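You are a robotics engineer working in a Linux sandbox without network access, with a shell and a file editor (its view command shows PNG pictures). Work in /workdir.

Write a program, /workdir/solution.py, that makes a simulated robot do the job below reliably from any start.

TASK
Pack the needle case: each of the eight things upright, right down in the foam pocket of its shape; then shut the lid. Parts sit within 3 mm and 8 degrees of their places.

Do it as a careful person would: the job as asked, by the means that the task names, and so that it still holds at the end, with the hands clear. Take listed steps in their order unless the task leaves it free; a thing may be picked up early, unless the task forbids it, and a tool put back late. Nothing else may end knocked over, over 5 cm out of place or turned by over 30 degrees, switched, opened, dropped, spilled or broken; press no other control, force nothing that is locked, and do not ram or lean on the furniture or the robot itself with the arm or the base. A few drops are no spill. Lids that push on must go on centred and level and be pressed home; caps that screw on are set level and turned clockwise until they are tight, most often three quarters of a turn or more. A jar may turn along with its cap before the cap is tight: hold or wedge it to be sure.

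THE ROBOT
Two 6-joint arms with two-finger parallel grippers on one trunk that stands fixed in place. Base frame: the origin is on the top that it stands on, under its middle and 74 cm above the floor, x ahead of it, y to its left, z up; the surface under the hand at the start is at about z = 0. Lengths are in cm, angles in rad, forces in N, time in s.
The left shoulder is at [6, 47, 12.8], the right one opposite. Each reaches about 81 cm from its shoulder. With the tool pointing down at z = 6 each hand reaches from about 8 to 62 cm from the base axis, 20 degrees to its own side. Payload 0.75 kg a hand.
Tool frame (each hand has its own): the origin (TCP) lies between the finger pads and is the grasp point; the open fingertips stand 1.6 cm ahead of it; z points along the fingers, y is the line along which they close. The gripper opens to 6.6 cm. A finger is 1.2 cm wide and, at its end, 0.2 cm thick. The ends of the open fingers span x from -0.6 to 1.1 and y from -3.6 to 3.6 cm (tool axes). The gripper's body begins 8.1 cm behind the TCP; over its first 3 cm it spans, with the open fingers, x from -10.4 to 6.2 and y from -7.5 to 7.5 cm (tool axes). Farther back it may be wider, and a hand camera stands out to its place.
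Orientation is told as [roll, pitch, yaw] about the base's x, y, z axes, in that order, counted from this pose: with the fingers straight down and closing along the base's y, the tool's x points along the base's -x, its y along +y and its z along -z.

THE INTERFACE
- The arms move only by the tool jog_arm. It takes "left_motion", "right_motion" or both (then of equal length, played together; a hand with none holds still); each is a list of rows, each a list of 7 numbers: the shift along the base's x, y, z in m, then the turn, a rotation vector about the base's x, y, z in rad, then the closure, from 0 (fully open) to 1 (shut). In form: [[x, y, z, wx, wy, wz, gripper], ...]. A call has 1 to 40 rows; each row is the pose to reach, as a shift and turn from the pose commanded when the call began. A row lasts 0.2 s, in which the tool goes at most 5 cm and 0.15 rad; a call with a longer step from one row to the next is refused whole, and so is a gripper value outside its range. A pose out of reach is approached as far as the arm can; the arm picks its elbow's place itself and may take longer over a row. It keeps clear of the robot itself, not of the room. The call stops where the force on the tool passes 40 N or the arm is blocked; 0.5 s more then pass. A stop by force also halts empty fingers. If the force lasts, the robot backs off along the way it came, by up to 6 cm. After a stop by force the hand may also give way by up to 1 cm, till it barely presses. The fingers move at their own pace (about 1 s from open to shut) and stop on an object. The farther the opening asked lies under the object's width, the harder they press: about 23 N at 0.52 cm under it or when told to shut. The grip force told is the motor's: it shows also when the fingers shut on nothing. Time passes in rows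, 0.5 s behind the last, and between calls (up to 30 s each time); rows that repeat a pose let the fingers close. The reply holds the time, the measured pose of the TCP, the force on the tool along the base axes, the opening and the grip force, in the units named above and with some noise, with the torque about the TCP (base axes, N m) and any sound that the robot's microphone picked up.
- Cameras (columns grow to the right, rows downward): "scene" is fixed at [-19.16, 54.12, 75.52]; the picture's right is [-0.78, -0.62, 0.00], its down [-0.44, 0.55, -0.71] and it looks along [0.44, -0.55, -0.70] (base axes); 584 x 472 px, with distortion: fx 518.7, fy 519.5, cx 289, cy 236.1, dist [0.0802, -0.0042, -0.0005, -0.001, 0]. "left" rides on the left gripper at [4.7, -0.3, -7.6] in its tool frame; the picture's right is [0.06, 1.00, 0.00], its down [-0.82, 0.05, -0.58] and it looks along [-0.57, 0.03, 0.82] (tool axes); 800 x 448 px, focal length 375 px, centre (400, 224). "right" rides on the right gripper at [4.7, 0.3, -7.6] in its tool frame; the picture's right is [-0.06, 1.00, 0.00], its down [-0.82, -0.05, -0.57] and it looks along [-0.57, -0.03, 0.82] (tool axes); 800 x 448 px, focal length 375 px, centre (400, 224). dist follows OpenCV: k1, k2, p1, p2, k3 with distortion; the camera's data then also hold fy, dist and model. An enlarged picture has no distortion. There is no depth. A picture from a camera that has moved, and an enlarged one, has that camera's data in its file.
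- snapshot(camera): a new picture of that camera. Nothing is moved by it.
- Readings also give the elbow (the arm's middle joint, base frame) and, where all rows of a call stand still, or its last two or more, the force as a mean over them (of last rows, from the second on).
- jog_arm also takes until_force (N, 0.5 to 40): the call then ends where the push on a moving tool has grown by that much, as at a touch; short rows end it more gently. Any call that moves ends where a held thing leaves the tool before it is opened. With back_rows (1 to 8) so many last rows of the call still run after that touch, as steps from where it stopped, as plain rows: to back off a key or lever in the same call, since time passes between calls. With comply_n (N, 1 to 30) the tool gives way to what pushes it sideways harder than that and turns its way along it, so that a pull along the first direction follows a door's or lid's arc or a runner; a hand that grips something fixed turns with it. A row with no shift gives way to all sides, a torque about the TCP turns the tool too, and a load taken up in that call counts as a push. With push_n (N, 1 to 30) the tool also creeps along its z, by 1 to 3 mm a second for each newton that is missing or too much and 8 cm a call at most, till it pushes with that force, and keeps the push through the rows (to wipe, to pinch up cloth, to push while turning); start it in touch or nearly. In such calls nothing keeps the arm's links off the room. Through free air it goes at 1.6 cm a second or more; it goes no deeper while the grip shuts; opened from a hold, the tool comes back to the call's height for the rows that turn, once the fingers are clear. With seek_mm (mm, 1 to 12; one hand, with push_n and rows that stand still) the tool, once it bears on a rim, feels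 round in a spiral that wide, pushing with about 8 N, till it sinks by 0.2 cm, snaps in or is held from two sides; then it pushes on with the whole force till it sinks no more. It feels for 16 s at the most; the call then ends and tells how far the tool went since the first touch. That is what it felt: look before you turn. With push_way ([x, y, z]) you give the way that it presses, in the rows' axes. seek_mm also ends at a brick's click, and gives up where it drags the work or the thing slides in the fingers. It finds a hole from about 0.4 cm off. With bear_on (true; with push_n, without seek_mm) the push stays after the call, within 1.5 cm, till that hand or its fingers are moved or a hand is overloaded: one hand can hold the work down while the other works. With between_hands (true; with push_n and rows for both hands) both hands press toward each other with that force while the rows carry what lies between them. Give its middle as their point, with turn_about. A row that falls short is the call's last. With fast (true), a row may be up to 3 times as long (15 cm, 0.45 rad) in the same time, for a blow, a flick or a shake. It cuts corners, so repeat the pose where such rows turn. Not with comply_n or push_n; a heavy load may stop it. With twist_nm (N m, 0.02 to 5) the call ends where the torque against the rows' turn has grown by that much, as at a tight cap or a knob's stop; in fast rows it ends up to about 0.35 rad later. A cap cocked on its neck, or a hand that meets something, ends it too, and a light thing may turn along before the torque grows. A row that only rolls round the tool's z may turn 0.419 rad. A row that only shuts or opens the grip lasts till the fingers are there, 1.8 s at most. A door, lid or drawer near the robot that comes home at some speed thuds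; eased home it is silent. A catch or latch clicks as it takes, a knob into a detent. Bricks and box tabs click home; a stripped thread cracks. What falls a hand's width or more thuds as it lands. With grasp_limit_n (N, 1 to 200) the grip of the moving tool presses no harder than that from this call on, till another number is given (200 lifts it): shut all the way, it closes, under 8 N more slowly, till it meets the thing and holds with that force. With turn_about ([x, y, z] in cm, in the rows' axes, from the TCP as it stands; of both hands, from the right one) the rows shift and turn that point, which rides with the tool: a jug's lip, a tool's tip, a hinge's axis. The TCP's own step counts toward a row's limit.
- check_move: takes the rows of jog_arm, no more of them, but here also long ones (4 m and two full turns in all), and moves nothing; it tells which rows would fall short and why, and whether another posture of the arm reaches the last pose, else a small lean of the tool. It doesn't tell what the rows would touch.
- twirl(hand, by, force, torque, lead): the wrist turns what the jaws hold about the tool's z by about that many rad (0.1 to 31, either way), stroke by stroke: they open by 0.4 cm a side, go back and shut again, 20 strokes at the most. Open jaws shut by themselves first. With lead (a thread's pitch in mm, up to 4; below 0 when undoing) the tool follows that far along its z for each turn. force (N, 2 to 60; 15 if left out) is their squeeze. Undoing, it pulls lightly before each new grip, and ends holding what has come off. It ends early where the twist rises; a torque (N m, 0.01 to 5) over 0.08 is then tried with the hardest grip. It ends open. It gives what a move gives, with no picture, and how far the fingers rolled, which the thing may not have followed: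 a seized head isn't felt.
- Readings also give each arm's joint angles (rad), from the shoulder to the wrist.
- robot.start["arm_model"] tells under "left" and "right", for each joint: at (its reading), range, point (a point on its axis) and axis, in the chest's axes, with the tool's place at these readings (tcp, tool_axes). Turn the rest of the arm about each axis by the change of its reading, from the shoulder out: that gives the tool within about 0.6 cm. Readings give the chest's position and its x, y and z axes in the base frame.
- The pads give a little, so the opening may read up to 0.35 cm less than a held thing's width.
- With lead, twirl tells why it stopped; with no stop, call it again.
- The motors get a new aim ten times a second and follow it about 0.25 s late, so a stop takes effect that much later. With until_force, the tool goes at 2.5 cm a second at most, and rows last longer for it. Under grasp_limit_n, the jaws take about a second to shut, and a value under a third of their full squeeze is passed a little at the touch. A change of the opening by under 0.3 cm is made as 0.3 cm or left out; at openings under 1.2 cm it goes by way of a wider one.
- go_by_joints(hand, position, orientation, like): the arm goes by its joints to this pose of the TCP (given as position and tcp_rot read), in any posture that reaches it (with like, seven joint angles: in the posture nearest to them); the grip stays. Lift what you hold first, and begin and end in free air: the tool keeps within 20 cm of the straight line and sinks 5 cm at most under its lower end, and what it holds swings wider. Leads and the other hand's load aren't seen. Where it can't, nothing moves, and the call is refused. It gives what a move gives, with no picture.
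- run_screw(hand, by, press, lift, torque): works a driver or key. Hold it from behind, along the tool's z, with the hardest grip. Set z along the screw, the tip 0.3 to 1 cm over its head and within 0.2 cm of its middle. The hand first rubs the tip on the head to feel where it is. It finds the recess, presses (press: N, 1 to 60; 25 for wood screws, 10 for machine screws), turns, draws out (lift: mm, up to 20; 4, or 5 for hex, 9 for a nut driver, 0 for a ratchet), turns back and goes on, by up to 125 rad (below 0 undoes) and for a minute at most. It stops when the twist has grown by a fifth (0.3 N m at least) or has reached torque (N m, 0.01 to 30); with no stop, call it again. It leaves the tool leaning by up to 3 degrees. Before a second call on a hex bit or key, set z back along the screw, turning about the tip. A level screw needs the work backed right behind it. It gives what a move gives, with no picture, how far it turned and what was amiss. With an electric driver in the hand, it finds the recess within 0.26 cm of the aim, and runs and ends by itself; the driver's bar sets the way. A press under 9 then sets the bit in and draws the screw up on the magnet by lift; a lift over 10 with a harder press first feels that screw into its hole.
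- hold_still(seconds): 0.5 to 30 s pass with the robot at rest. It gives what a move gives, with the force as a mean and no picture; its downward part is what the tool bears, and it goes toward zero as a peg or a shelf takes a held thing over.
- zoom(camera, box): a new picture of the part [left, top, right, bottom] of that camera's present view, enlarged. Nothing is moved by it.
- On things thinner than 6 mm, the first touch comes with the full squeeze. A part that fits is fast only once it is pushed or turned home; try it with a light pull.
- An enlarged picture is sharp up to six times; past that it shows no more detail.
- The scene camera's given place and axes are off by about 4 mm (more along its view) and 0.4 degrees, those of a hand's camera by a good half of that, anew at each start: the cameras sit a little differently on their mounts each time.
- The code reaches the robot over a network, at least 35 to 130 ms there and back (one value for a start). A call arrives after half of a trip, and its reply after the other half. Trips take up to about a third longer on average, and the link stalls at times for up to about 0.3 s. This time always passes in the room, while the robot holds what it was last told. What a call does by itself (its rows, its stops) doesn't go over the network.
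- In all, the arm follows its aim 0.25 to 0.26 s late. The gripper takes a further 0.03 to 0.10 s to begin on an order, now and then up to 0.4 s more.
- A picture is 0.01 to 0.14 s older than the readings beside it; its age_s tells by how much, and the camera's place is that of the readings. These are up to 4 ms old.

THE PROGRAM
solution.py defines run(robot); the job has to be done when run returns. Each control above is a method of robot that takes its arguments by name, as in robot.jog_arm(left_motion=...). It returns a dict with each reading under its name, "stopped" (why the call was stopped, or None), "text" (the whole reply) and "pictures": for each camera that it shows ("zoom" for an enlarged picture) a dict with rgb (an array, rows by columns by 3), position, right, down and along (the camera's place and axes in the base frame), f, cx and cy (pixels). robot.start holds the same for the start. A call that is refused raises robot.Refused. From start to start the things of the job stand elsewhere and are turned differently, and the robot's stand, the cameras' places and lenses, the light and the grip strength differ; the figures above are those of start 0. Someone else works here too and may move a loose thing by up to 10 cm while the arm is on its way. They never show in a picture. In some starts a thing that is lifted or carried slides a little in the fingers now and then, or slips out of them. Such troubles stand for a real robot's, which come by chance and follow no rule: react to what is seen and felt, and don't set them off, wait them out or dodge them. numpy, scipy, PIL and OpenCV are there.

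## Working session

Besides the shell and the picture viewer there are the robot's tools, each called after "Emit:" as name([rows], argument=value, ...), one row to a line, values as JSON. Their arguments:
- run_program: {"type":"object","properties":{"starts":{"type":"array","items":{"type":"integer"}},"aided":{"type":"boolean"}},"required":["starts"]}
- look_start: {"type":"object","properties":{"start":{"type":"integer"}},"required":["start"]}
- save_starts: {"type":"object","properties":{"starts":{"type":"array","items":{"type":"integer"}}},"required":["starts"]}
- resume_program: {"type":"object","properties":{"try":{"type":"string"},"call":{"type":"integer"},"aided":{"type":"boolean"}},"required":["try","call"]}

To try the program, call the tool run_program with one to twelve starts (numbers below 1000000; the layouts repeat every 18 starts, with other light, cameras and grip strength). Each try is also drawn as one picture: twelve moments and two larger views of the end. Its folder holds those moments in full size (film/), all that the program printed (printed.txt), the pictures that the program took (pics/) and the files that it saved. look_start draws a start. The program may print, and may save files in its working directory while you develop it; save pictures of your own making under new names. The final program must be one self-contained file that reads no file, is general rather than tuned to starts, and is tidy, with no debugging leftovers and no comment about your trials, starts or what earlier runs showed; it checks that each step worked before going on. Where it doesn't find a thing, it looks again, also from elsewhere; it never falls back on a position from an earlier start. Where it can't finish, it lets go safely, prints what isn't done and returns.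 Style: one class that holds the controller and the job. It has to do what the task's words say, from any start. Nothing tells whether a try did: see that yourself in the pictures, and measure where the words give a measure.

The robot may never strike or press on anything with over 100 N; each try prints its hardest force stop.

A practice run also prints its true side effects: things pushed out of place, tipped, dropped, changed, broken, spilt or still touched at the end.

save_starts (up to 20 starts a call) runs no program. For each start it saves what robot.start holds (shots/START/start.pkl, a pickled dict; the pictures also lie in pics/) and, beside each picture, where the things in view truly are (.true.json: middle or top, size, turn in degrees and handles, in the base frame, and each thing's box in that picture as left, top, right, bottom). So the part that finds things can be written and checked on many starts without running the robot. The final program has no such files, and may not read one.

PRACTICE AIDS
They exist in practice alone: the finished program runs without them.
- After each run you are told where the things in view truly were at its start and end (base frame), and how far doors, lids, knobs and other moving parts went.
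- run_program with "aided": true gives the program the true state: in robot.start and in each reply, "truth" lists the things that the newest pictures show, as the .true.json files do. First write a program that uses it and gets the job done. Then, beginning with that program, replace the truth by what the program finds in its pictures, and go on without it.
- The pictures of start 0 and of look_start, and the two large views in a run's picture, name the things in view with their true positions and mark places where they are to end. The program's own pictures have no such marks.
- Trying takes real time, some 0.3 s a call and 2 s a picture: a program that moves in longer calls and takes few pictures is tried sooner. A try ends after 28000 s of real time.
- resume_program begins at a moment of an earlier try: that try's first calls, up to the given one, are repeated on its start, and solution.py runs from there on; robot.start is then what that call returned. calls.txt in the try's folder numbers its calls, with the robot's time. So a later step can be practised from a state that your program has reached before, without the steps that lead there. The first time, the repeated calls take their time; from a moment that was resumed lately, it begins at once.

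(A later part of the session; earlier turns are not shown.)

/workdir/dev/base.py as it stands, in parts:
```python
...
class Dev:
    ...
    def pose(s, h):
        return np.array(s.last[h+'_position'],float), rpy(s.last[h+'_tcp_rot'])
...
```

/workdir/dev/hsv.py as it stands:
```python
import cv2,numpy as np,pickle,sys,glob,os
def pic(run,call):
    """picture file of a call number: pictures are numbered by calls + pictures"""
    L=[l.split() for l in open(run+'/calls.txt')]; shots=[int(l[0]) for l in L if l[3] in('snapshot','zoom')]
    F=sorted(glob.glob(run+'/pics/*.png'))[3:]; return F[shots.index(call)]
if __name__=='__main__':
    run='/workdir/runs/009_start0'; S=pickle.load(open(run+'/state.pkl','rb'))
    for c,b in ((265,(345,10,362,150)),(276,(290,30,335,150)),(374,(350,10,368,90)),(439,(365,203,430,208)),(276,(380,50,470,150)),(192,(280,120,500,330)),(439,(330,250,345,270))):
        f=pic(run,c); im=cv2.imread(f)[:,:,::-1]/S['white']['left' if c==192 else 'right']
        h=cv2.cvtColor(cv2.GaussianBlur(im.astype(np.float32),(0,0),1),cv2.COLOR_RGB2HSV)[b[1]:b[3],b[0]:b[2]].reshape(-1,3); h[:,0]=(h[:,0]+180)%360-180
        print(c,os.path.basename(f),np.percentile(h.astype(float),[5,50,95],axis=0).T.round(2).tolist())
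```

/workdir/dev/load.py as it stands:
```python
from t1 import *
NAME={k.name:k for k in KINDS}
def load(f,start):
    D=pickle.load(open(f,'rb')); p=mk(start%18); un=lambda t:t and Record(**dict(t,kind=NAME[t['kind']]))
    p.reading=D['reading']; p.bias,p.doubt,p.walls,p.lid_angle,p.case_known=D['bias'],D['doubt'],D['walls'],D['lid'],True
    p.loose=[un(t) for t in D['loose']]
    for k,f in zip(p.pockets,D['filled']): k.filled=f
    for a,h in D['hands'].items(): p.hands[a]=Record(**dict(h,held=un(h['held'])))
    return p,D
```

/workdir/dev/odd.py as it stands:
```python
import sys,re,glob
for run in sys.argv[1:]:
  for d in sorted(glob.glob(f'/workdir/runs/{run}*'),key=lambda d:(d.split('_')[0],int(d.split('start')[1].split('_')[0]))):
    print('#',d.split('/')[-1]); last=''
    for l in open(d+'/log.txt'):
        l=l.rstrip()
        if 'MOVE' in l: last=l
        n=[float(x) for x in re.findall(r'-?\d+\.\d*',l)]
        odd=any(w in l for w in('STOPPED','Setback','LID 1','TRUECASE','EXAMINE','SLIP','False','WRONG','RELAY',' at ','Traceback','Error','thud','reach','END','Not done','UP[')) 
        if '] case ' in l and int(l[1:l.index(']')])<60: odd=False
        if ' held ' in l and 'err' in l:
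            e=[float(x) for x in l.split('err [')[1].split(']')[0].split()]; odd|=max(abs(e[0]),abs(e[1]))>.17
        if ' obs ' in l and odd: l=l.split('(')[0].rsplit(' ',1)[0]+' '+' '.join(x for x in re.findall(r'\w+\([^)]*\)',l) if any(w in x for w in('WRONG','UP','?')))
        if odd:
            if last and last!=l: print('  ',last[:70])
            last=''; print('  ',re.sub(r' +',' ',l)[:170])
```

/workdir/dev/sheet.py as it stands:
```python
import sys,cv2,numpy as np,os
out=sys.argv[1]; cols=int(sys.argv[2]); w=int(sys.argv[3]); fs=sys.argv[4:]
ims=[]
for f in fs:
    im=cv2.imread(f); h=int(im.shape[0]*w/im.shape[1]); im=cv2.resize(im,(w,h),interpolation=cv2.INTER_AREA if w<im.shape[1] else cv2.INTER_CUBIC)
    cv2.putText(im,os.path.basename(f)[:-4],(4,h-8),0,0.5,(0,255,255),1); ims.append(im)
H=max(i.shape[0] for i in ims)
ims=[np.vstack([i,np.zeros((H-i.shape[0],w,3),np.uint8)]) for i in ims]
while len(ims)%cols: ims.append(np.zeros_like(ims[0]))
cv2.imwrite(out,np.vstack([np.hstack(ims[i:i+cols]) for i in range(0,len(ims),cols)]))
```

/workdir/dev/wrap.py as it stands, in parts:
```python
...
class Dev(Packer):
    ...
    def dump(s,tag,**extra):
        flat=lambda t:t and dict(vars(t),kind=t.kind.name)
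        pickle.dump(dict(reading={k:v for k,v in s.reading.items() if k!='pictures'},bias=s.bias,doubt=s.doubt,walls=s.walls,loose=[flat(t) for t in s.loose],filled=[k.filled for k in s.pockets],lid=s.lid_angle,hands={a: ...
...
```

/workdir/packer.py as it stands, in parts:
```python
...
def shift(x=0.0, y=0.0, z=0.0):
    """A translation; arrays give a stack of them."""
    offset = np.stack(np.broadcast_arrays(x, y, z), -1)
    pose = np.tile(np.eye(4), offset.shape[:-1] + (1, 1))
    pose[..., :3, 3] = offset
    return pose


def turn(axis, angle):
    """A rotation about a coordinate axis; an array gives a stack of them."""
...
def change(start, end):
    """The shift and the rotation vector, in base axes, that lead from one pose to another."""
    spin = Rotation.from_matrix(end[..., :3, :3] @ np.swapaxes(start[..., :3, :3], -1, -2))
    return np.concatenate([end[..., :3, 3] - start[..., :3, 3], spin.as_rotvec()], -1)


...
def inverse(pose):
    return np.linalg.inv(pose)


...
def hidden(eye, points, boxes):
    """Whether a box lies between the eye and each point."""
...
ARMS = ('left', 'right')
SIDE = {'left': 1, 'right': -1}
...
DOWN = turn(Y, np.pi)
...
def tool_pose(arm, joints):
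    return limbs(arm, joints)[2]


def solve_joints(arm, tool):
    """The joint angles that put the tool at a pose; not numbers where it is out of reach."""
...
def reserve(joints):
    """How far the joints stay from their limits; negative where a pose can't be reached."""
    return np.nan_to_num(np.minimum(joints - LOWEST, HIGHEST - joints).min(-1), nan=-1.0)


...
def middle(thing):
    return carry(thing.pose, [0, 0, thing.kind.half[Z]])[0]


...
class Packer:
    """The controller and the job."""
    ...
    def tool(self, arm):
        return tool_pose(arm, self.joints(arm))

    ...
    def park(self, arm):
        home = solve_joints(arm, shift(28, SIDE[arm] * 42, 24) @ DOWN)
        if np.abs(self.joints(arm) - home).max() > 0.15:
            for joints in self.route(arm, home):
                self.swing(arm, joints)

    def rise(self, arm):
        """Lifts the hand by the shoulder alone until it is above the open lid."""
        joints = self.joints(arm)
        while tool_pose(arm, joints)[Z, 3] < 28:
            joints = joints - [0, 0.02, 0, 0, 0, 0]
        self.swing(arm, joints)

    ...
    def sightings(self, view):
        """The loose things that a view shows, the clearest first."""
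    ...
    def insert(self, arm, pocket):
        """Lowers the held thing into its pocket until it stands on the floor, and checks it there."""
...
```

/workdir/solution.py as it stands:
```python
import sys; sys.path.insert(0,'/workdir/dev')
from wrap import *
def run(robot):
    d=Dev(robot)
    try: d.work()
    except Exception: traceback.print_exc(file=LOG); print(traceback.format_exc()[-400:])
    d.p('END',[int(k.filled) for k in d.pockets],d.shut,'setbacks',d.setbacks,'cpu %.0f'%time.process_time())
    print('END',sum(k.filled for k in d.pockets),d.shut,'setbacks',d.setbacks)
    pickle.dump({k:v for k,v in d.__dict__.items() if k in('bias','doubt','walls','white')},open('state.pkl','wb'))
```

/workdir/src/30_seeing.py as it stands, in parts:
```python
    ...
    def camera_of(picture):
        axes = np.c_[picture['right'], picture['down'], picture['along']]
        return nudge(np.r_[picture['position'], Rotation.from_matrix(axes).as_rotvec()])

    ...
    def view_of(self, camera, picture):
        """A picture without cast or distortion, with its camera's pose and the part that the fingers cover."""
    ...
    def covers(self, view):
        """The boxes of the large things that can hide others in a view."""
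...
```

```bash
cd /workdir && python3 dev/odd.py 015
```

```text
# 015_start5
   [44] === MOVE drive left 4.1 direct w 1.6 lean 20
   [59] held drive 0.92/85 0.91/100 d [ 0.03 0.01 -0.07 0.17] err [-0.14 -0.23 -0.1 ] tilt 0.9 vs 1
   [67] TRUECASE moved [43.3, -4.7, 2.3] 61.0 [43.3, -4.6, 2.3] 62.0
   [130] === MOVE box left 10.4 RELAY [20.53 10.41 0. ] [0. 0. 1.] w 3.2 lean 5
   [146] held box 0.88/213 0.88/212 d [-0.01 0.03 -0.06 0.02] err [-0.28 0.04 -0.08] tilt 0.1 vs 0
   [207] === MOVE centre left 12.2 RELAY [13.16 -5.29 0. ] [0. 0. 1.] w 3.8 lean 5
   [259] === MOVE brush right 3.0 direct w 2.2 lean 5
   [282] CHECK brush False 0.96 [ 0.06 0.08 0.4 2.73 -0.1 ] true [ 0.03 -0.03 0.3 ] 5
   [291] === MOVE weight right 1.7 direct w 2.4 lean 5
   [308] held weight SLIP 0.46/91 0.47/27 d [0. 0. 0. 0.] err [ 0.01 -0.09 -0.07] tilt 0.4 vs 0
   [308] at measure_held < bring < insert < advance
   Setback: the record weight is not seen well in the fingers.
   [328] EXAMINE weight(26.6,-23.2 0.93/1.0 err0.8) lying 1.074 tumbled 1.047
   [328] === MOVE weight right 2.2 direct w 2.4 lean 0
   [395] LID 1.9
   [397] LID 1.6
   [401] END [1, 1, 1, 1, 1, 1, 1, 1] True setbacks 1 cpu 32
# 015_start6
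   [106] === MOVE brush right 4.1 direct w 2.2 lean 15
   [126] held brush SLIP 0.79/49 0.79/69 d [-0.11 -0.1 0.14 0.14] err [-0.09 0.03 -0.02] tilt 0.5 vs 0
   [251] === MOVE bottle left 1.4 direct w 1.6 lean 10
   [334] END [1, 1, 1, 1, 1, 1, 1, 1] True setbacks 0 cpu 36
# 015_start7
   [55] === MOVE weight left 2.3 direct w 2.4 lean 15
   [79] press 0.8 False 3 [ 0.17 -0.11 1.09]
   [83] held weight SLIP 0.83/62 0.84/103 d [-0.09 0.01 -0. -4.54] err [-0.14 0.08 -0.1 ] tilt 4.6 vs 5
   [95] CHECK weight False 0.86 [ 0.09 -0.05 0.54 1.51 0.81] true [-0.01 -0.03 0.05] 0
   [222] === MOVE box left 2.7 direct w 3.2 lean 5
   [232] at take < advance
   Setback: the fingers met something at the stylus box.
   [252] EXAMINE box(12.1,-3.4 0.74/1.0 err1.0) lying 0.852 tumbled 0.821
   [252] === MOVE drive left 6.4 direct w 5.8 lean 5
   [269] held drive SLIP 0.84/29 0.90/104 d [-0.11 0.04 0.98 0.24] err [-0. 0.04 -0.14] tilt 3.1 vs 3
   [311] === MOVE box right 3.2 direct w 3.2 lean 5
   [391] END [1, 1, 1, 1, 1, 1, 1, 1] True setbacks 1 cpu 47
# 015_start8
   [50] === MOVE brush left 15.9 direct w 2.2 lean 50
   [67] TRUECASE moved [51.7, -5.8, 2.3] 154.0 [51.6, -5.7, 2.3] 154.0
   [138] === MOVE weight right 5.3 direct w 2.4 lean 25
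   [148] at hold < bring < insert < advance
   Setback: the right hand has no room for the record weight.
   [168] EXAMINE weight(33.1,-39.0 0.94/1.0 err0.1) lying 1.064 tumbled 1.040
   [275] === MOVE weight right 5.8 direct w 2.4 lean 25
   [343] LID 1.9
   [348] END [1, 1, 1, 1, 1, 1, 1, 1] True setbacks 1 cpu 34
# 015_start9
   [159] === MOVE bottle left 1.2 direct w 1.6 lean 5
   [174] held bottle SLIP 0.77/196 0.84/57 d [ -0.25 -0.01 0.33 -20. ] err [ 0.03 -0.36 -0.32] tilt 20.3 vs 0
   [178] held bottle SLIP 0.75/61 0.87/210 d [ 0.23 0.03 -0.35 19.96] err [-0.02 -0.06 -0.03] tilt 19.7 vs 20
   [191] === MOVE box right 4.4 direct w 3.2 lean 20
   [197] at take < advance
   Setback: the stylus box is not where it was.
   [216] EXAMINE box(8.4,7.8 0.88/1.0 err0.7) lying 1.007 tumbled 0.979
   [216] === MOVE centre right 5.9 direct w 3.8 lean 20
   [223] TEXT ["right hand out of reach, approached as far as the arm can: row 3 (row 3: the arm would meet the robot's body; short by 0.7 cm and 0.0 rad)"]
   [224] TEXT ["right hand out of reach, approached as far as the arm can: row 1 (row 1: the arm would meet the robot's body; short by 0.4 cm and 0.017 rad)"]
   [225] TEXT ["right hand out of reach, approached as far as the arm can: row 1 (row 1: the arm would meet the robot's body; short by 0.4 cm and 0.0 rad)"]
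   [226] TEXT ["right hand out of reach, approached as far as the arm can: row 1 (row 1: the arm would meet the robot's body; short by 0.4 cm and 0.0 rad)"]
   [227] TEXT ["right hand out of reach, approached as far as the arm can: row 1 (row 1: the arm would meet the robot's body; short by 0.4 cm and 0.0 rad)"]
   [228] TEXT ["right hand out of reach, approached as far as the arm can: row 1 (row 1: the arm would meet the robot's body; short by 0.4 cm and 0.0 rad)"]
   [229] TEXT ["right hand out of reach, approached as far as the arm can: row 1 (row 1: the arm would meet the robot's body; short by 0.3 cm and 0.0 rad)"]
   [229] at take < advance
   Setback: the fingers met something at the record centre.
   [247] EXAMINE centre(11.5,-35.0 0.91/1.0 err0.6) lying 0.995 tumbled 0.971
   [247] === MOVE brush right 3.3 direct w 2.2 lean 5
   [253] at take < advance
   Setback: the record brush is not where it was.
   [270] EXAMINE brush(11.6,-25.5 0.87/1.0 err0.7) lying 0.987 tumbled 0.947
   [301] === MOVE box right 3.4 direct w 3.2 lean 5
   [307] at take < advance
   Setback: the stylus box is not where it was.
   [328] EXAMINE box(8.4,7.8 0.86/1.0 err0.7) lying 0.973 tumbled 0.945
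   [328] === MOVE centre right 6.8 direct w 3.8 lean 10
   [341] at take < advance
   Setback: the fingers met something at the record centre.
   [349] TEXT ["right hand out of reach, approached as far as the arm can: row 20 (row 20: the arm would meet the robot's body; short by 0.4 cm and 0.035 rad)"]
   [354] EXAMINE centre(11.5,-35.0 0.89/0.8 err0.6) lying 0.995 tumbled 0.976
   [354] === MOVE brush right 4.0 direct w 2.2 lean 10
   [367] at take < advance
   Setback: the fingers met something at the record brush.
   [382] EXAMINE brush(11.6,-25.5 0.93/1.0 err0.7) lying 1.049 tumbled 1.028
   [382] === MOVE box right 3.6 direct w 3.2 lean 0
   [400] TEXT ['right hand out of reach, approached as far as the arm can: row 10 (row 10: the arm is stretched; short by 0.9 cm and 0.017 rad)']
   [403] case right False 0 102 cam [0. 0. 0. 0. 0. 0.] case [0. 0. 0.]
   [410] STOPPED stopped in row 3 (right hand): the force on the tool passed its limit at 42 N (the reading
   [410] at drive < glide < settle < insert < advance
   Setback: the right arm was stopped: stopped in row 3 (right hand): the force on the tool passed its limit at 42 N (the readings are from after the stop); the commanded po
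   [415] at measure_held < bring < set_down < free_hand < advance
   Setback: the stylus box is not seen well in the fingers.
   [419] held box 0.36/11 0.56/60 d [0. 0. 0. 0.] err [ 0.16 0.32 -2.29] tilt 4.0 vs 4
   [419] at measure_held < bring < set_down < free_hand < advance
   Setback: the stylus box is not seen well in the fingers.
   [423] held box 0.28/14 0.51/53 d [0. 0. 0. 0.] err [ 0.18 0.07 -2.25] tilt 1.5 vs 3
   [423] at measure_held < bring < set_down < free_hand < advance
   Setback: the stylus box is not seen well in the fingers.
   [427] at measure_held < bring < set_down < free_hand < advance
   Setback: the stylus box is not seen well in the fingers.
   [431] held box 0.33/14 0.53/60 d [0. 0. 0. 0.] err [ 0.2 0.14 -2.23] tilt 1.2 vs 2
   [431] at measure_held < bring < set_down < free_hand < advance
   Setback: the stylus box is not seen well in the fingers.
   [435] held box 0.30/8 0.58/57 d [0. 0. 0. 0.] err [ 0.19 0.18 -2.31] tilt 1.5 vs 3
   [435] at measure_held < bring < set_down < free_hand < advance
   Setback: the stylus box is not seen well in the fingers.
   [439] held box SLIP 0.31/14 0.66/50 d [-0.06 0.09 -1.53 9.61] err [ 0. 0.38 -0.68] tilt 8.0 vs 3
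   [442] held box SLIP 0.80/32 0.81/213 d [ 0.31 -0.07 -0.72 -7.32] err [-0.09 0.02 -0.02] tilt 7.3 vs 7
   [451] case right False 25 114 cam [0. 0. 0. 0. 0. 0.] case [0. 0. 0.]
   [458] case right False 10 128 cam [0. 0. 0. 0. 0. 0.] case [0. 0. 0.]
   [459] EXAMINE box(51.5,-25.7 0.90/1.0 err0.6) lying 1.045 tumbled 1.014
   [459] === MOVE centre right 8.2 direct w 3.8 lean 10
   [463] at take < advance
   Setback: the record centre is not where it was.
   [480] TEXT ["right hand out of reach, approached as far as the arm can: row 33 (row 33: the arm would meet the robot's body; short by 0.3 cm and 0.105 rad)"]
   [481] TEXT ["right hand out of reach, approached as far as the arm can: row 2 (row 2: the arm would meet the robot's body; short by 0.2 cm and 0.07 rad)"]
   [483] EXAMINE centre(11.5,-35.0 0.92/0.9 err0.6) lying 1.042 tumbled 1.013
   [483] === MOVE brush right 4.3 direct w 2.2 lean 0
   [489] at take < advance
   Setback: the record brush is not where it was.
   [493] case right False 55 155 cam [0. 0. 0. 0. 0. 0.] case [0. 0. 0.]
   [507] EXAMINE brush(11.7,-25.5 0.88/0.9 err0.6) lying 1.018 tumbled 0.986
   [507] === MOVE box right 4.0 direct w 3.2 lean 5
   [513] case right False 28 152 cam [0. 0. 0. 0. 0. 0.] case [0. 0. 0.]
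   [526] TRUECASE moved [39.2, -7.3, 2.3] 74.0 [33.2, -4.0, 2.3] 80.0
   [528] held box 0.76/212 0.76/217 d [0.04 0.03 0.05 0.02] err [2.42 6.63 0.01] tilt 1.7 vs 2
   [532] STOPPED stopped in row 4 (right hand): the force on the tool passed its limit at 40 N (the reading
   [532] at drive < glide < settle < insert < advance
   Setback: the right arm was stopped: stopped in row 4 (right hand): the force on the tool passed its limit at 40 N (the readings are from after the stop); the commanded po
   [536] held box 0.87/215 0.87/216 d [-0.08 0.02 -0.28 1.05] err [ 3.52 5.23 -0.03] tilt 6.5 vs 7
   [539] held box 0.87/210 0.87/215 d [-0.02 -0.02 0.01 -0.05] err [3.98 5.38 0.02] tilt 0.7 vs 0
   [551] case right False 18 140 cam [0. 0. 0. 0. 0. 0.] case [0. 0. 0.]
   [554] TEXT ['right hand out of reach, approached as far as the arm can: row 29 (row 29: the arm is stretched; short by 0.8 cm and 0.087 rad)']
   [557] EXAMINE lost lying 0.642 tumbled 0.617
   [557] at examine < advance
   Setback: the stylus box is not where it was.
   [559] TEXT ['right hand out of reach, approached as far as the arm can: row 13 (row 13: the arm is stretched; short by 1.1 cm and 0.087 rad)']
   [563] case right False 24 262 cam [0. 0. 0. 0. 0. 0.] case [0. 0. 0.]
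   [565] case right False 0 147 cam [0. 0. 0. 0. 0. 0.] case [0. 0. 0.]
   [573] EXAMINE box(53.8,-21.2 0.87/0.8 err0.7) lying 1.012 tumbled 0.983
   [588] TEXT ["right hand out of reach, approached as far as the arm can: row 32 (row 32: the arm would meet the robot's body; short by 0.8 cm and 0.14 rad)"]
   [589] TEXT ["right hand out of reach, approached as far as the arm can: row 1 (row 1: the arm would meet the robot's body; short by 0.3 cm and 0.087 rad)"]
   [591] EXAMINE lost lying 0.509 tumbled 0.510
   [591] at examine < advance
   Setback: the record brush is not where it was.
   [592] TEXT ["right hand out of reach, approached as far as the arm can: row 1 (row 1: the arm would meet the robot's body; short by 0.4 cm and 0.017 rad)"]
   [593] TEXT ["right hand out of reach, approached as far as the arm can: row 1 (row 1: the arm would meet the robot's body; short by 0.6 cm and 0.017 rad)"]
   [594] TEXT ["right hand out of reach, approached as far as the arm can: row 2 (row 2: the arm would meet the robot's body; short by 0.6 cm and 0.017 rad)"]
   [597] STOPPED stopped in row 18 (right hand): the arm was blocked (upper arm on something outside); the
   [598] STOPPED stopped in row 3 (right hand): the arm was blocked (upper arm on something outside); the c
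   [602] at command < drive < swing < park < search < advance
   Setback: a move of the right arm was refused: row 2 steps farther than a row can; nothing moved.
   [604] TEXT ['right hand out of reach, approached as far as the arm can: row 9 (row 9: joint 4 at its end (1 is at the shoulder); short by 1.1 cm and 0.105 rad)']
   [607] TEXT ['right hand out of reach, approached as far as the arm can: row 2 (row 2: joint 4 at its end (1 is at the shoulder); short by 0.6 cm and 0.07 rad)']
   [608] TEXT ['right hand out of reach, approached as far as the arm can: row 3 (row 3: joint 4 at its end (1 is at the shoulder); short by 0.5 cm and 0.035 rad)']
   [609] TEXT ['right hand out of reach, approached as far as the arm can: row 16 (row 16: joint 4 at its end (1 is at the shoulder); short by 1.1 cm and 0.052 rad)']
   [610] TEXT ['right hand out of reach, approached as far as the arm can: row 2 (row 2: joint 4 at its end (1 is at the shoulder); short by 0.5 cm and 0.052 rad)']
   [612] STOPPED stopped in row 13 (right hand): the arm was blocked (forearm on something outside); the co
   [612] at drive < swing < park < search < advance
   Setback: the right arm was stopped: stopped in row 13 (right hand): the arm was blocked (forearm on something outside); the commanded pose is now the measured one.
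   [613] TEXT ['right hand out of reach, approached as far as the arm can: row 7 (row 7: joint 5 at its end (1 is at the shoulder); short by 0.5 cm and 0.017 rad)']
   [614] STOPPED stopped in row 6 (right hand): the arm was blocked (forearm on something outside); the com
   [615] STOPPED stopped in row 5 (right hand): the arm was blocked; the commanded pose is now the measured
   [616] TEXT ['right hand out of reach, approached as far as the arm can: row 2 (row 2: joint 5 at its end (1 is at the shoulder); short by 0.5 cm and 0.035 rad)']
   [617] STOPPED stopped in row 5 (right hand): the arm was blocked (forearm on something outside); the com
   [617] TEXT ['right hand out of reach, approached as far as the arm can: row 5 (row 5: joint 5 at its end (1 is at the shoulder); short by 0.6 cm and 0.035 rad)']
   [618] TEXT ['right hand out of reach, approached as far as the arm can: row 15 (row 15: joint 2 at its end (1 is at the shoulder); short by 0.9 cm and 0.035 rad)']
   [619] STOPPED stopped in row 1 (right hand): the force on the tool passed its limit at 40 N (the reading
   [619] at visit < search < advance
   Setback: the right camera can reach no place to look from.
   [620] TEXT ['right hand out of reach, approached as far as the arm can: row 30 (row 30: joint 6 at its end (1 is at the shoulder); short by 0.6 cm and 0.035 rad)']
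   [621] TEXT ['right hand out of reach, approached as far as the arm can: row 1 (row 1: joint 6 at its end (1 is at the shoulder); short by 0.7 cm and 0.035 rad)']
   [622] TEXT ['right hand out of reach, approached as far as the arm can: row 4 (row 4: joint 6 at its end (1 is at the shoulder); short by 0.4 cm and 0.035 rad)']
   [623] TEXT ['right hand out of reach, approached as far as the arm can: row 1 (row 1: joint 6 at its end (1 is at the shoulder); short by 1.1 cm and 0.087 rad)']
   [626] TEXT ['right hand out of reach, approached as far as the arm can: row 9 (row 9: the arm is stretched; short by 1.4 cm and 0.035 rad)']
   [628] TEXT ['right hand out of reach, approached as far as the arm can: row 2 (row 2: the arm is stretched; short by 0.4 cm and 0.0 rad)']
   [639] STOPPED stopped in row 31 (right hand): the arm was blocked (hand on something outside); the comma
   [640] STOPPED stopped in row 11 (right hand): the force on the tool passed its limit at 60 N (the readin
   [641] STOPPED stopped in row 8 (right hand): the force on the tool passed its limit at 48 N (the reading
   [642] STOPPED stopped in row 7 (right hand): the force on the tool passed its limit at 40 N (the reading
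< truncated lines 179-233 >
... ['right hand out of reach, approached as far as the arm can: row 6 (row 6: joint 4 at its end (1 is at the shoulder); short by 0.3 cm and 0.035 rad)']
   [737] TEXT ['right hand out of reach, approached as far as the arm can: row 1 (row 1: joint 4 at its end (1 is at the shoulder); short by 0.6 cm and 0.052 rad)']
   [739] TEXT ['right hand out of reach, approached as far as the arm can: row 3 (row 3: joint 4 at its end (1 is at the shoulder); short by 0.4 cm and 0.052 rad)']
   [740] TEXT ['right hand out of reach, approached as far as the arm can: row 6 (row 6: joint 4 at its end (1 is at the shoulder); short by 0.5 cm and 0.052 rad)']
   [741] TEXT ['right hand out of reach, approached as far as the arm can: row 1 (row 1: joint 4 at its end (1 is at the shoulder); short by 1.0 cm and 0.052 rad)']
   [743] TEXT ['right hand out of reach, approached as far as the arm can: row 2 (row 2: joint 4 at its end (1 is at the shoulder); short by 0.4 cm and 0.035 rad)']
   [744] TEXT ['right hand out of reach, approached as far as the arm can: row 6 (row 6: joint 4 at its end (1 is at the shoulder); short by 0.4 cm and 0.035 rad)']
   [745] TEXT ['right hand out of reach, approached as far as the arm can: row 11 (row 11: joint 6 at its end (1 is at the shoulder); short by 0.5 cm and 0.035 rad)']
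   [747] TEXT ['right hand out of reach, approached as far as the arm can: row 6 (row 6: joint 6 at its end (1 is at the shoulder); short by 0.7 cm and 0.035 rad)']
   [748] TEXT ['right hand out of reach, approached as far as the arm can: row 13 (row 13: joint 4 at its end (1 is at the shoulder); short by 0.5 cm and 0.052 rad)']
   [749] TEXT ['right hand out of reach, approached as far as the arm can: row 1 (row 1: joint 4 at its end (1 is at the shoulder); short by 0.7 cm and 0.052 rad)']
   [753] TEXT ['right hand out of reach, approached as far as the arm can: row 10 (row 10: joint 6 at its end (1 is at the shoulder); short by 0.8 cm and 0.07 rad)']
   [754] TEXT ['right hand out of reach, approached as far as the arm can: row 1 (row 1: joint 6 at its end (1 is at the shoulder); short by 0.4 cm and 0.07 rad)']
   [755] TEXT ['right hand out of reach, approached as far as the arm can: row 6 (row 6: joint 6 at its end (1 is at the shoulder); short by 0.3 cm and 0.07 rad)']
   [756] TEXT ['right hand out of reach, approached as far as the arm can: row 1 (row 1: joint 4, 6 at its end (1 is at the shoulder); short by 3.1 cm and 0.105 rad)']
   [759] TEXT ['right hand out of reach, approached as far as the arm can: row 3 (row 3: joint 4, 6 at its end (1 is at the shoulder); short by 0.6 cm and 0.035 rad)']
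   [760] TEXT ['right hand out of reach, approached as far as the arm can: row 2 (row 2: joint 4, 6 at its end (1 is at the shoulder); short by 0.4 cm and 0.017 rad)']
   [761] TEXT ['right hand out of reach, approached as far as the arm can: row 4 (row 4: joint 4, 6 at its end (1 is at the shoulder); short by 0.4 cm and 0.017 rad)']
   [762] TEXT ['right hand out of reach, approached as far as the arm can: row 1 (row 1: joint 4, 6 at its end (1 is at the shoulder); short by 1.1 cm and 0.07 rad)']
   [766] TEXT ['right hand out of reach, approached as far as the arm can: row 2 (row 2: joint 4, 6 at its end (1 is at the shoulder); short by 0.3 cm and 0.017 rad)']
   [767] TEXT ['right hand out of reach, approached as far as the arm can: row 5 (row 5: joint 6 at its end (1 is at the shoulder); short by 0.4 cm and 0.035 rad)']
   [768] TEXT ['right hand out of reach, approached as far as the arm can: row 2 (row 2: joint 6 at its end (1 is at the shoulder); short by 0.8 cm and 0.017 rad)']
   [770] EXAMINE lost lying 0.000 tumbled -0.030
   [770] at examine < advance
   Setback: the record brush is not where it was.
   [771] TEXT ['right hand out of reach, approached as far as the arm can: row 10 (row 10: joint 4 at its end (1 is at the shoulder); short by 0.7 cm and 0.052 rad)']
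   [772] TEXT ['right hand out of reach, approached as far as the arm can: row 2 (row 2: joint 4 at its end (1 is at the shoulder); short by 0.5 cm and 0.035 rad)']
   [773] TEXT ['right hand out of reach, approached as far as the arm can: row 5 (row 5: joint 4 at its end (1 is at the shoulder); short by 0.3 cm and 0.017 rad)']
   [774] TEXT ['right hand out of reach, approached as far as the arm can: row 3 (row 3: joint 6 at its end (1 is at the shoulder); short by 0.8 cm and 0.017 rad)']
   [777] TEXT ['right hand out of reach, approached as far as the arm can: row 10 (row 10: joint 6 at its end (1 is at the shoulder); short by 1.9 cm and 0.087 rad)']
   [778] TEXT ['right hand out of reach, approached as far as the arm can: row 6 (row 6: joint 6 at its end (1 is at the shoulder); short by 0.4 cm and 0.035 rad)']
   [779] TEXT ['right hand out of reach, approached as far as the arm can: row 1 (row 1: joint 6 at its end (1 is at the shoulder); short by 1.0 cm and 0.087 rad)']
   [782] case left False 3 154 cam [0. 0. 0. 0. 0. 0.] case [0. 0. 0.]
   [785] TEXT ['right hand out of reach, approached as far as the arm can: row 3 (row 3: joint 6 at its end (1 is at the shoulder); short by 1.4 cm and 0.052 rad)']
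   [786] TEXT ['right hand out of reach, approached as far as the arm can: row 4 (row 4: joint 6 at its end (1 is at the shoulder); short by 0.5 cm and 0.017 rad)']
   [787] TEXT ['right hand out of reach, approached as far as the arm can: row 1 (row 1: joint 6 at its end (1 is at the shoulder); short by 1.8 cm and 0.035 rad)']
   [788] TEXT ['right hand out of reach, approached as far as the arm can: row 16 (row 16: joint 4 at its end (1 is at the shoulder); short by 0.5 cm and 0.035 rad)']
   [789] TEXT ['right hand out of reach, approached as far as the arm can: row 1 (row 1: joint 4 at its end (1 is at the shoulder); short by 0.7 cm and 0.087 rad)']
   [790] TEXT ['right hand out of reach, approached as far as the arm can: row 1 (row 1: joint 4 at its end (1 is at the shoulder); short by 0.3 cm and 0.017 rad)']
   [793] TEXT ['right hand out of reach, approached as far as the arm can: row 2 (row 2: joint 4 at its end (1 is at the shoulder); short by 1.0 cm and 0.035 rad)']
   [794] TEXT ['right hand out of reach, approached as far as the arm can: row 3 (row 3: joint 4 at its end (1 is at the shoulder); short by 0.7 cm and 0.035 rad)']
   [795] TEXT ['right hand out of reach, approached as far as the arm can: row 1 (row 1: joint 4 at its end (1 is at the shoulder); short by 0.8 cm and 0.087 rad)']
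   [796] TEXT ['right hand out of reach, approached as far as the arm can: row 4 (row 4: joint 4 at its end (1 is at the shoulder); short by 0.3 cm and 0.017 rad)']
   [797] TEXT ["right hand out of reach, approached as far as the arm can: row 1 (row 1: the arm can't take that pose from this posture; short by 1.3 cm and 0.035 rad)"]
   [798] TEXT ['right hand out of reach, approached as far as the arm can: row 4 (row 4: joint 6 at its end (1 is at the shoulder); short by 0.5 cm and 0.017 rad)']
   [801] TEXT ['right hand out of reach, approached as far as the arm can: row 3 (row 3: joint 6 at its end (1 is at the shoulder); short by 1.3 cm and 0.052 rad)']
   [802] TEXT ['right hand out of reach, approached as far as the arm can: row 6 (row 6: joint 4 at its end (1 is at the shoulder); short by 0.4 cm and 0.017 rad)']
   [803] TEXT ['right hand out of reach, approached as far as the arm can: row 5 (row 5: joint 6 at its end (1 is at the shoulder); short by 0.9 cm and 0.035 rad)']
   [804] TEXT ["right hand out of reach, approached as far as the arm can: row 2 (row 2: the arm can't take that pose from this posture; short by 0.3 cm and 0.087 rad)"]
   [805] TEXT ['right hand out of reach, approached as far as the arm can: row 7 (row 7: joint 4 at its end (1 is at the shoulder); short by 0.4 cm and 0.017 rad)']
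   [806] TEXT ['right hand out of reach, approached as far as the arm can: row 1 (row 1: joint 4 at its end (1 is at the shoulder); short by 0.8 cm and 0.052 rad)']
   [807] TEXT ['right hand out of reach, approached as far as the arm can: row 4 (row 4: joint 6 at its end (1 is at the shoulder); short by 0.7 cm and 0.087 rad)']
   [808] TEXT ['right hand out of reach, approached as far as the arm can: row 5 (row 5: joint 6 at its end (1 is at the shoulder); short by 0.4 cm and 0.017 rad)']
   [810] EXAMINE lost lying 0.000 tumbled -0.030
   [810] at examine < advance
   Setback: the record brush is not where it was.
   [811] TEXT ['right hand out of reach, approached as far as the arm can: row 23 (row 23: the arm is stretched; short by 0.4 cm and 0.017 rad)']
   [812] TEXT ['right hand out of reach, approached as far as the arm can: row 3 (row 3: joint 4 at its end (1 is at the shoulder); short by 0.8 cm and 0.017 rad)']
   [813] TEXT ['right hand out of reach, approached as far as the arm can: row 5 (row 5: joint 4 at its end (1 is at the shoulder); short by 0.4 cm and 0.017 rad)']
   [814] TEXT ['right hand out of reach, approached as far as the arm can: row 3 (row 3: joint 4 at its end (1 is at the shoulder); short by 0.4 cm and 0.035 rad)']
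   [816] case left False 6 175 cam [0. 0. 0. 0. 0. 0.] case [0. 0. 0.]
   [818] TEXT ['right hand out of reach, approached as far as the arm can: row 2 (row 2: joint 3, 4 at its end (1 is at the shoulder); short by 0.4 cm and 0.017 rad)']
   [820] TEXT ['right hand out of reach, approached as far as the arm can: row 8 (row 8: the arm is stretched; short by 0.4 cm and 0.017 rad)']
   [821] TEXT ['right hand out of reach, approached as far as the arm can: row 2 (row 2: joint 4 at its end (1 is at the shoulder); short by 0.4 cm and 0.017 rad)']
   [822] TEXT ['right hand out of reach, approached as far as the arm can: row 3 (row 3: joint 4 at its end (1 is at the shoulder); short by 0.6 cm and 0.035 rad)']
   [823] TEXT ['right hand out of reach, approached as far as the arm can: row 14 (row 14: joint 6 at its end (1 is at the shoulder); short by 0.3 cm and 0.035 rad)']
   [824] TEXT ['right hand out of reach, approached as far as the arm can: row 1 (row 1: joint 6 at its end (1 is at the shoulder); short by 0.2 cm and 0.07 rad)']
   [825] TEXT ['right hand out of reach, approached as far as the arm can: row 14 (row 14: joint 4 at its end (1 is at the shoulder); short by 0.7 cm and 0.017 rad)']
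   [829] TEXT ['right hand out of reach, approached as far as the arm can: row 4 (row 4: joint 4 at its end (1 is at the shoulder); short by 0.5 cm and 0.017 rad)']
   [830] TEXT ['right hand out of reach, approached as far as the arm can: row 1 (row 1: joint 3, 4 at its end (1 is at the shoulder); short by 0.3 cm and 0.035 rad)']
   [831] TEXT ['right hand out of reach, approached as far as the arm can: row 1 (row 1: joint 4 at its end (1 is at the shoulder); short by 0.4 cm and 0.0 rad)']
   [832] TEXT ['right hand out of reach, approached as far as the arm can: row 1 (row 1: joint 3, 4 at its end (1 is at the shoulder); short by 1.9 cm and 0.07 rad)']
   [836] TEXT ['right hand out of reach, approached as far as the arm can: row 1 (row 1: joint 4 at its end (1 is at the shoulder); short by 0.5 cm and 0.017 rad)']
   [837] TEXT ['right hand out of reach, approached as far as the arm can: row 5 (row 5: joint 4 at its end (1 is at the shoulder); short by 0.5 cm and 0.017 rad)']
   [838] TEXT ['right hand out of reach, approached as far as the arm can: row 1 (row 1: joint 4 at its end (1 is at the shoulder); short by 1.2 cm and 0.035 rad)']
   [839] TEXT ['right hand out of reach, approached as far as the arm can: row 3 (row 3: joint 4 at its end (1 is at the shoulder); short by 0.3 cm and 0.017 rad)']
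   [840] TEXT ['right hand out of reach, approached as far as the arm can: row 2 (row 2: joint 3, 4 at its end (1 is at the shoulder); short by 0.5 cm and 0.122 rad)']
   [841] TEXT ['right hand out of reach, approached as far as the arm can: row 1 (row 1: joint 4 at its end (1 is at the shoulder); short by 0.4 cm and 0.017 rad)']
   [843] EXAMINE lost lying 0.000 tumbled -0.030
   [843] at examine < advance
   Setback: the record brush is not where it was.
   [844] TEXT ['right hand out of reach, approached as far as the arm can: row 3 (row 3: joint 4 at its end (1 is at the shoulder); short by 0.6 cm and 0.017 rad)']
   [845] TEXT ['right hand out of reach, approached as far as the arm can: row 7 (row 7: the arm is stretched; short by 0.4 cm and 0.035 rad)']
   [846] TEXT ['right hand out of reach, approached as far as the arm can: row 2 (row 2: joint 6 at its end (1 is at the shoulder); short by 0.4 cm and 0.052 rad)']
   Not done: the record centre is not packed; the record brush is not packed; the stylus box is not packed; the lid is not shut.
   [846] END [1, 0, 1, 1, 0, 0, 1, 1] False setbacks 26 cpu 178
# 015_start10
   [142] === MOVE weight right 1.7 direct w 2.4 lean 5
   [169] press 0.0 False 3 [ 0.06 -0.01 0.37]
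   [174] === MOVE box right 10.8 RELAY [12.8 4.39 0. ] [0. 0. 1.] w 3.2 lean 10
   [228] === MOVE centre right 10.1 direct w 3.8 lean 40
   [255] press 0.0 False 3 [0.05 0.01 0.78]
   [260] === MOVE drive left 3.6 direct w 1.6 lean 10
   [275] STOPPED stopped in row 10 (left hand): the held thing left the tool; the commanded pose is now the
   [275] at drive < glide < retreat < take < advance
   Setback: the left arm was stopped: stopped in row 10 (left hand): the held thing left the tool; the commanded pose is now the measured one.
   [280] obs left drive(57.5,27.4 0.87/1.0? err1.7 WRONG90)
   [291] EXAMINE drive(58.3,27.5 0.93/1.0 UP[-1. -0.2 0. ] err0.2) lying 1.038 tumbled 1.012
   [320] === MOVE drive left 13.6 direct w 5.8 lean 50
   [324] at take < advance
   Setback: the music drive is not where it was.
   [328] obs left drive(58.5,27.5 0.90/1.0? UP[ 1. 0.2 -0. ] err0.1)
   [338] EXAMINE drive(58.3,27.5 0.93/1.0 UP[-1. -0.2 0. ] err0.2) lying 1.044 tumbled 1.015
   [338] === MOVE drive left 13.3 direct w 5.8 lean 50
   [340] at take < advance
   Setback: the music drive is not where it was.
   [344] obs left drive(58.3,27.5 0.91/1.0? UP[1. 0.2 0. ] err0.3)
   [356] EXAMINE drive(58.3,27.5 0.93/1.0 UP[-1. -0.2 0. ] err0.2) lying 1.038 tumbled 1.019
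   [357] === MOVE drive left 14.3 direct w 5.8 lean 50
   [361] obs left drive(58.4,27.5 0.92/1.0 UP[-1. -0.2 0. ] err0.2)
   [427] END [1, 1, 1, 1, 1, 1, 1, 1] True setbacks 3 cpu 54
# 015_start11
   [269] === MOVE box right 4.4 direct w 3.2 lean 20
   [273] at take < advance
   Setback: the stylus box is not where it was.
   [306] EXAMINE box(52.6,1.8 0.93/1.0 err0.4) lying 1.082 tumbled 1.052
   [336] === MOVE box left 28.3 RELAY [17.88 15.12 0. ] [0. 0. 1.] w 3.2 lean 45
   [355] held box SLIP 0.31/16 0.66/70 d [ 1.23 -0.05 0.18 17.13] err [-0.02 -0.31 0.38] tilt 17.8 vs 1
   [359] held box SLIP 0.72/49 0.83/221 d [ -0.25 -0.03 0.31 -16.73] err [ 0.01 -0.12 0.05] tilt 17.4 vs 18
   [365] === MOVE box right 4.2 direct w 3.2 lean 15
   [447] END [1, 1, 1, 1, 1, 1, 1, 1] True setbacks 1 cpu 57
```

```bash
cd /workdir/runs && python3 ../dev/sheet.py ../v/a.jpg 3 560 015_start9/d0197_obs.jpg 015_start9/d0253_obs.jpg 015_start9/d0307_obs.jpg 015_start10/d0324_obs.jpg 015_start11/d0273_obs.jpg 015_start5/d0308_held.jpg 015_start9/d0403_case.jpg 015_start9/d0404_held.jpg 015_start7/d0228_obs.jpg 2>&1 | tail -3; grep -A12 "^\[222\] ===" 015_start7/log.txt | cut -c1-150 | head -8;  grep -A9 "^\[382\] ===" 015_start9/log.txt | cut -c1-150
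```

```text
    im=cv2.imread(f); h=int(im.shape[0]*w/im.shape[1]); im=cv2.resize(im,(w,h),interpolation=cv2.INTER_AREA if w<im.shape[1] else cv2.INTER_CUBIC)
                            ^^^^^^^^
AttributeError: 'NoneType' object has no attribute 'shape'
[222] === MOVE box left 2.7 direct w 3.2 lean 5
[226] obs left box(12.2,-3.3 0.88/1.0 err1.0)
[232] at take < advance
Setback: the fingers met something at the stylus box.
[252] EXAMINE box(12.1,-3.4 0.74/1.0 err1.0) lying 0.852 tumbled 0.821
[252] === MOVE drive left 6.4 direct w 5.8 lean 5
[257] obs left drive(9.7,34.1 0.85/1.0 err1.0)
[269] held drive SLIP 0.84/29 0.90/104 d [-0.11  0.04  0.98  0.24] err [-0.    0.04 -0.14] tilt 3.1 vs 3
[382] === MOVE box right 3.6 direct w 3.2 lean 0
[387] obs right box(8.3,7.8 0.89/0.7 err0.8)
[389] obs right box(8.3,7.8 0.83/0.9 err0.8)
[400] TEXT ['right hand out of reach, approached as far as the arm can: row 10 (row 10: the arm is stretched; short by 0.9 cm and 0.017 rad)']
[401] LID 2.6
[402] LID 2.1
[403] case right False 0 102 cam [0. 0. 0. 0. 0. 0.] case [0. 0. 0.]
[404] held box  0.86/216 0.86/216 d [-0.05  0.07  0.02 -0.43] err [-0.03 -0.03 -0.02] tilt 1.3 vs 1
[405] LID -0.0
[405] TEXT ['heard: click']
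```

```bash
cd /workdir/runs && python3 ../dev/sheet.py ../v/a.jpg 3 560 015_start9/d0197_obs.jpg 015_start9/d0253_obs.jpg 015_start9/d0307_obs.jpg 015_start10/d0324_obs.jpg 015_start11/d0273_obs.jpg 015_start5/d0308_held.jpg 015_start7/d0226_obs.jpg 015_start7/d0252_exam.jpg 015_start5/d0282_check.jpg 2>&1 | tail -3; ls 015_start7/ | grep d02[2-5] | tr '\n' ' '
```

```text
d0222_check.jpg d0226_obs.jpg d0239_exam.jpg d0243_exam.jpg d0252_exam.jpg d0257_obs.jpg 
```

View /workdir/v/a.jpg

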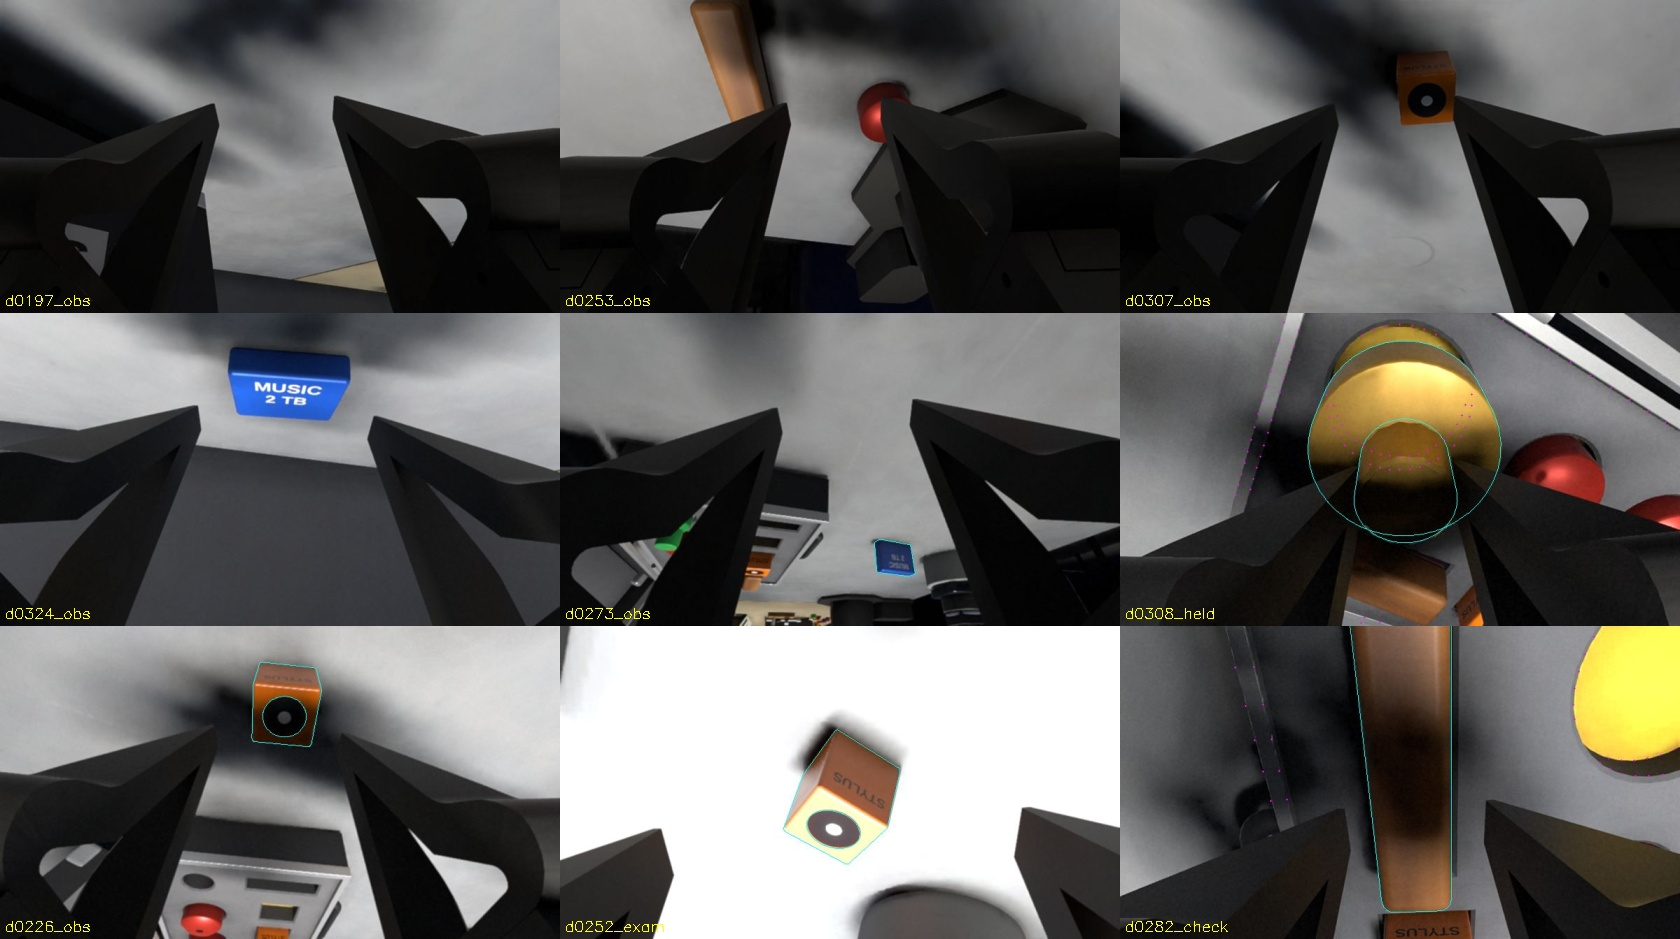

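```bash
cd /workdir && cat > dev/p1.py <<'EOF'
import sys; sys.path.insert(0,'/workdir/dev')
from wrap import *
def run(robot):
    d=Packer(robot); rng=np.random.default_rng(1); out=[]
    for a in ARMS: d.rise(a)
    for a in ARMS: d.park(a)
    for n in range(360):
        arm=ARMS[n%3>0]; s=SIDE[arm]
        while True:
            az=-s*rng.uniform(-.3,2.0); R=turn(Z,rng.uniform(0,6.3))@turn(Y,rng.uniform(0,.9))@turn(Z,rng.uniform(0,6.3))@DOWN
            r=np.linspace(32,4,29); P=shift(6+r*np.cos(az),47*s+r*np.sin(az),rng.uniform(2,22))@R
            J=solve_joints(arm,P); ok=np.cumprod((reserve(J)>0)&np.r_[True,np.abs(np.diff(J,axis=0)).max(1)<.3]).sum()
            if ok>12: break
        J=np.vstack([np.linspace(d.hands[arm].aim,J[0],8)[1:-1],J[:ok]]); P=tool_pose(arm,J)
        rows=np.c_[change(tool_pose(arm,d.hands[arm].aim),P)*[.01,.01,.01,1,1,1],np.zeros(len(P))]
        try: t=robot.check_move(**{arm+'_motion':rows.tolist()})['text']
        except robot.Refused as e: t='REF'+str(e)
        out.append((arm,J,t))
    pickle.dump(out,open('probe.pkl','wb')); print(out[0][2][:500]); print(out[1][2][:500])
EOF
cp dev/p1.py solution.py
cat >> dev/load.py <<'EOF'
import glob,os
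from hsv import pic
def replay(run,call):
    """the packer as it stood before a picture, and that picture as a view"""
    start=int(run.split('start')[1]); run='/workdir/runs/'+run
    f=max((f for f in glob.glob(run+'/way*.pkl') if int(f.split('way')[1][:-4])<call),key=lambda f:int(f.split('way')[1][:-4]))
    p,D=load(f,start); p.white=pickle.load(open(run+'/state.pkl','rb'))['white']
    F=pic(run,call); J=json.load(open(F[:-4]+'.json')); P=dict(J,rgb=cv2.imread(F)[:,:,::-1].copy()); arm=D['arm']
    P={k:(np.array(v) if type(v)==list else v) for k,v in P.items()}
    q=solve_joints(arm,p.camera_of(P)@inverse(p.hands[arm].mount)); p.read_joints=lambda a,o=p.read_joints:q if a==arm else o(a)
    return p,D,p.view_of(arm,P)
EOF
cd dev; python3 - <<'EOF'
from load import *
for run,c in (('015_start9',253),('015_start9',307),('015_start10',324)):
    p,D,v=replay(run,c); arm=D['arm']
    print(run,c,'miss',change(tool_pose(arm,D['way'][-1]),p.tool(arm)),'cam',v.pose[:3,3],'sag',p.hands[arm].sag)
    print([(t.kind.name,middle(t)) for t in p.loose],[(t.kind.name,round(t.score,2)) for t in p.sightings(v)])
    print('hidden by',[bool(hidden(v.pose[:3,3],np.array([middle(t) for t in p.loose]),[b]).all()) for b in p.covers(v)])
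EOF
```

```text
015_start9 253 miss [ 2.75 -4.28  0.69 -0.09  0.05  0.06] cam [ 20.13 -27.03  16.16] sag [-0.23  0.12  0.21 -0.06 -0.21 -0.35]
[('record weight', array([ 40.41, -34.86,   1.95])), ('record brush', array([ 11.52, -25.38,   1.71])), ('stylus box', array([8.36, 7.81, 1.7 ])), ('record centre', array([ 11.52, -35.02,   1.24]))] [('record brush', np.float64(0.86)), ('record centre', np.float64(0.84))]
hidden by [False, False, False, False, False]
015_start9 307 miss [ 0.15 -2.08  0.66 -0.01 -0.01 -0.02] cam [ 4.06  1.94 16.63] sag [ 0.05 -0.02  0.23 -0.03 -0.22  0.  ]
[('record brush', array([ 11.53, -25.4 ,   1.65])), ('stylus box', array([8.36, 7.81, 1.7 ])), ('record centre', array([ 11.52, -35.02,   1.24]))] [('stylus box', np.float64(0.77))]
hidden by [False, False, False, False, False]
015_start10 324 miss [ 0.43 -0.15  0.31 -0.01 -0.01  0.  ] cam [46.08 24.15  8.61] sag [-0.   -0.04 -0.01 -0.01  0.01  0.  ]
[('music drive', array([58.34, 27.49,  0.73]))] []
hidden by [False, False, False, False, False]
```

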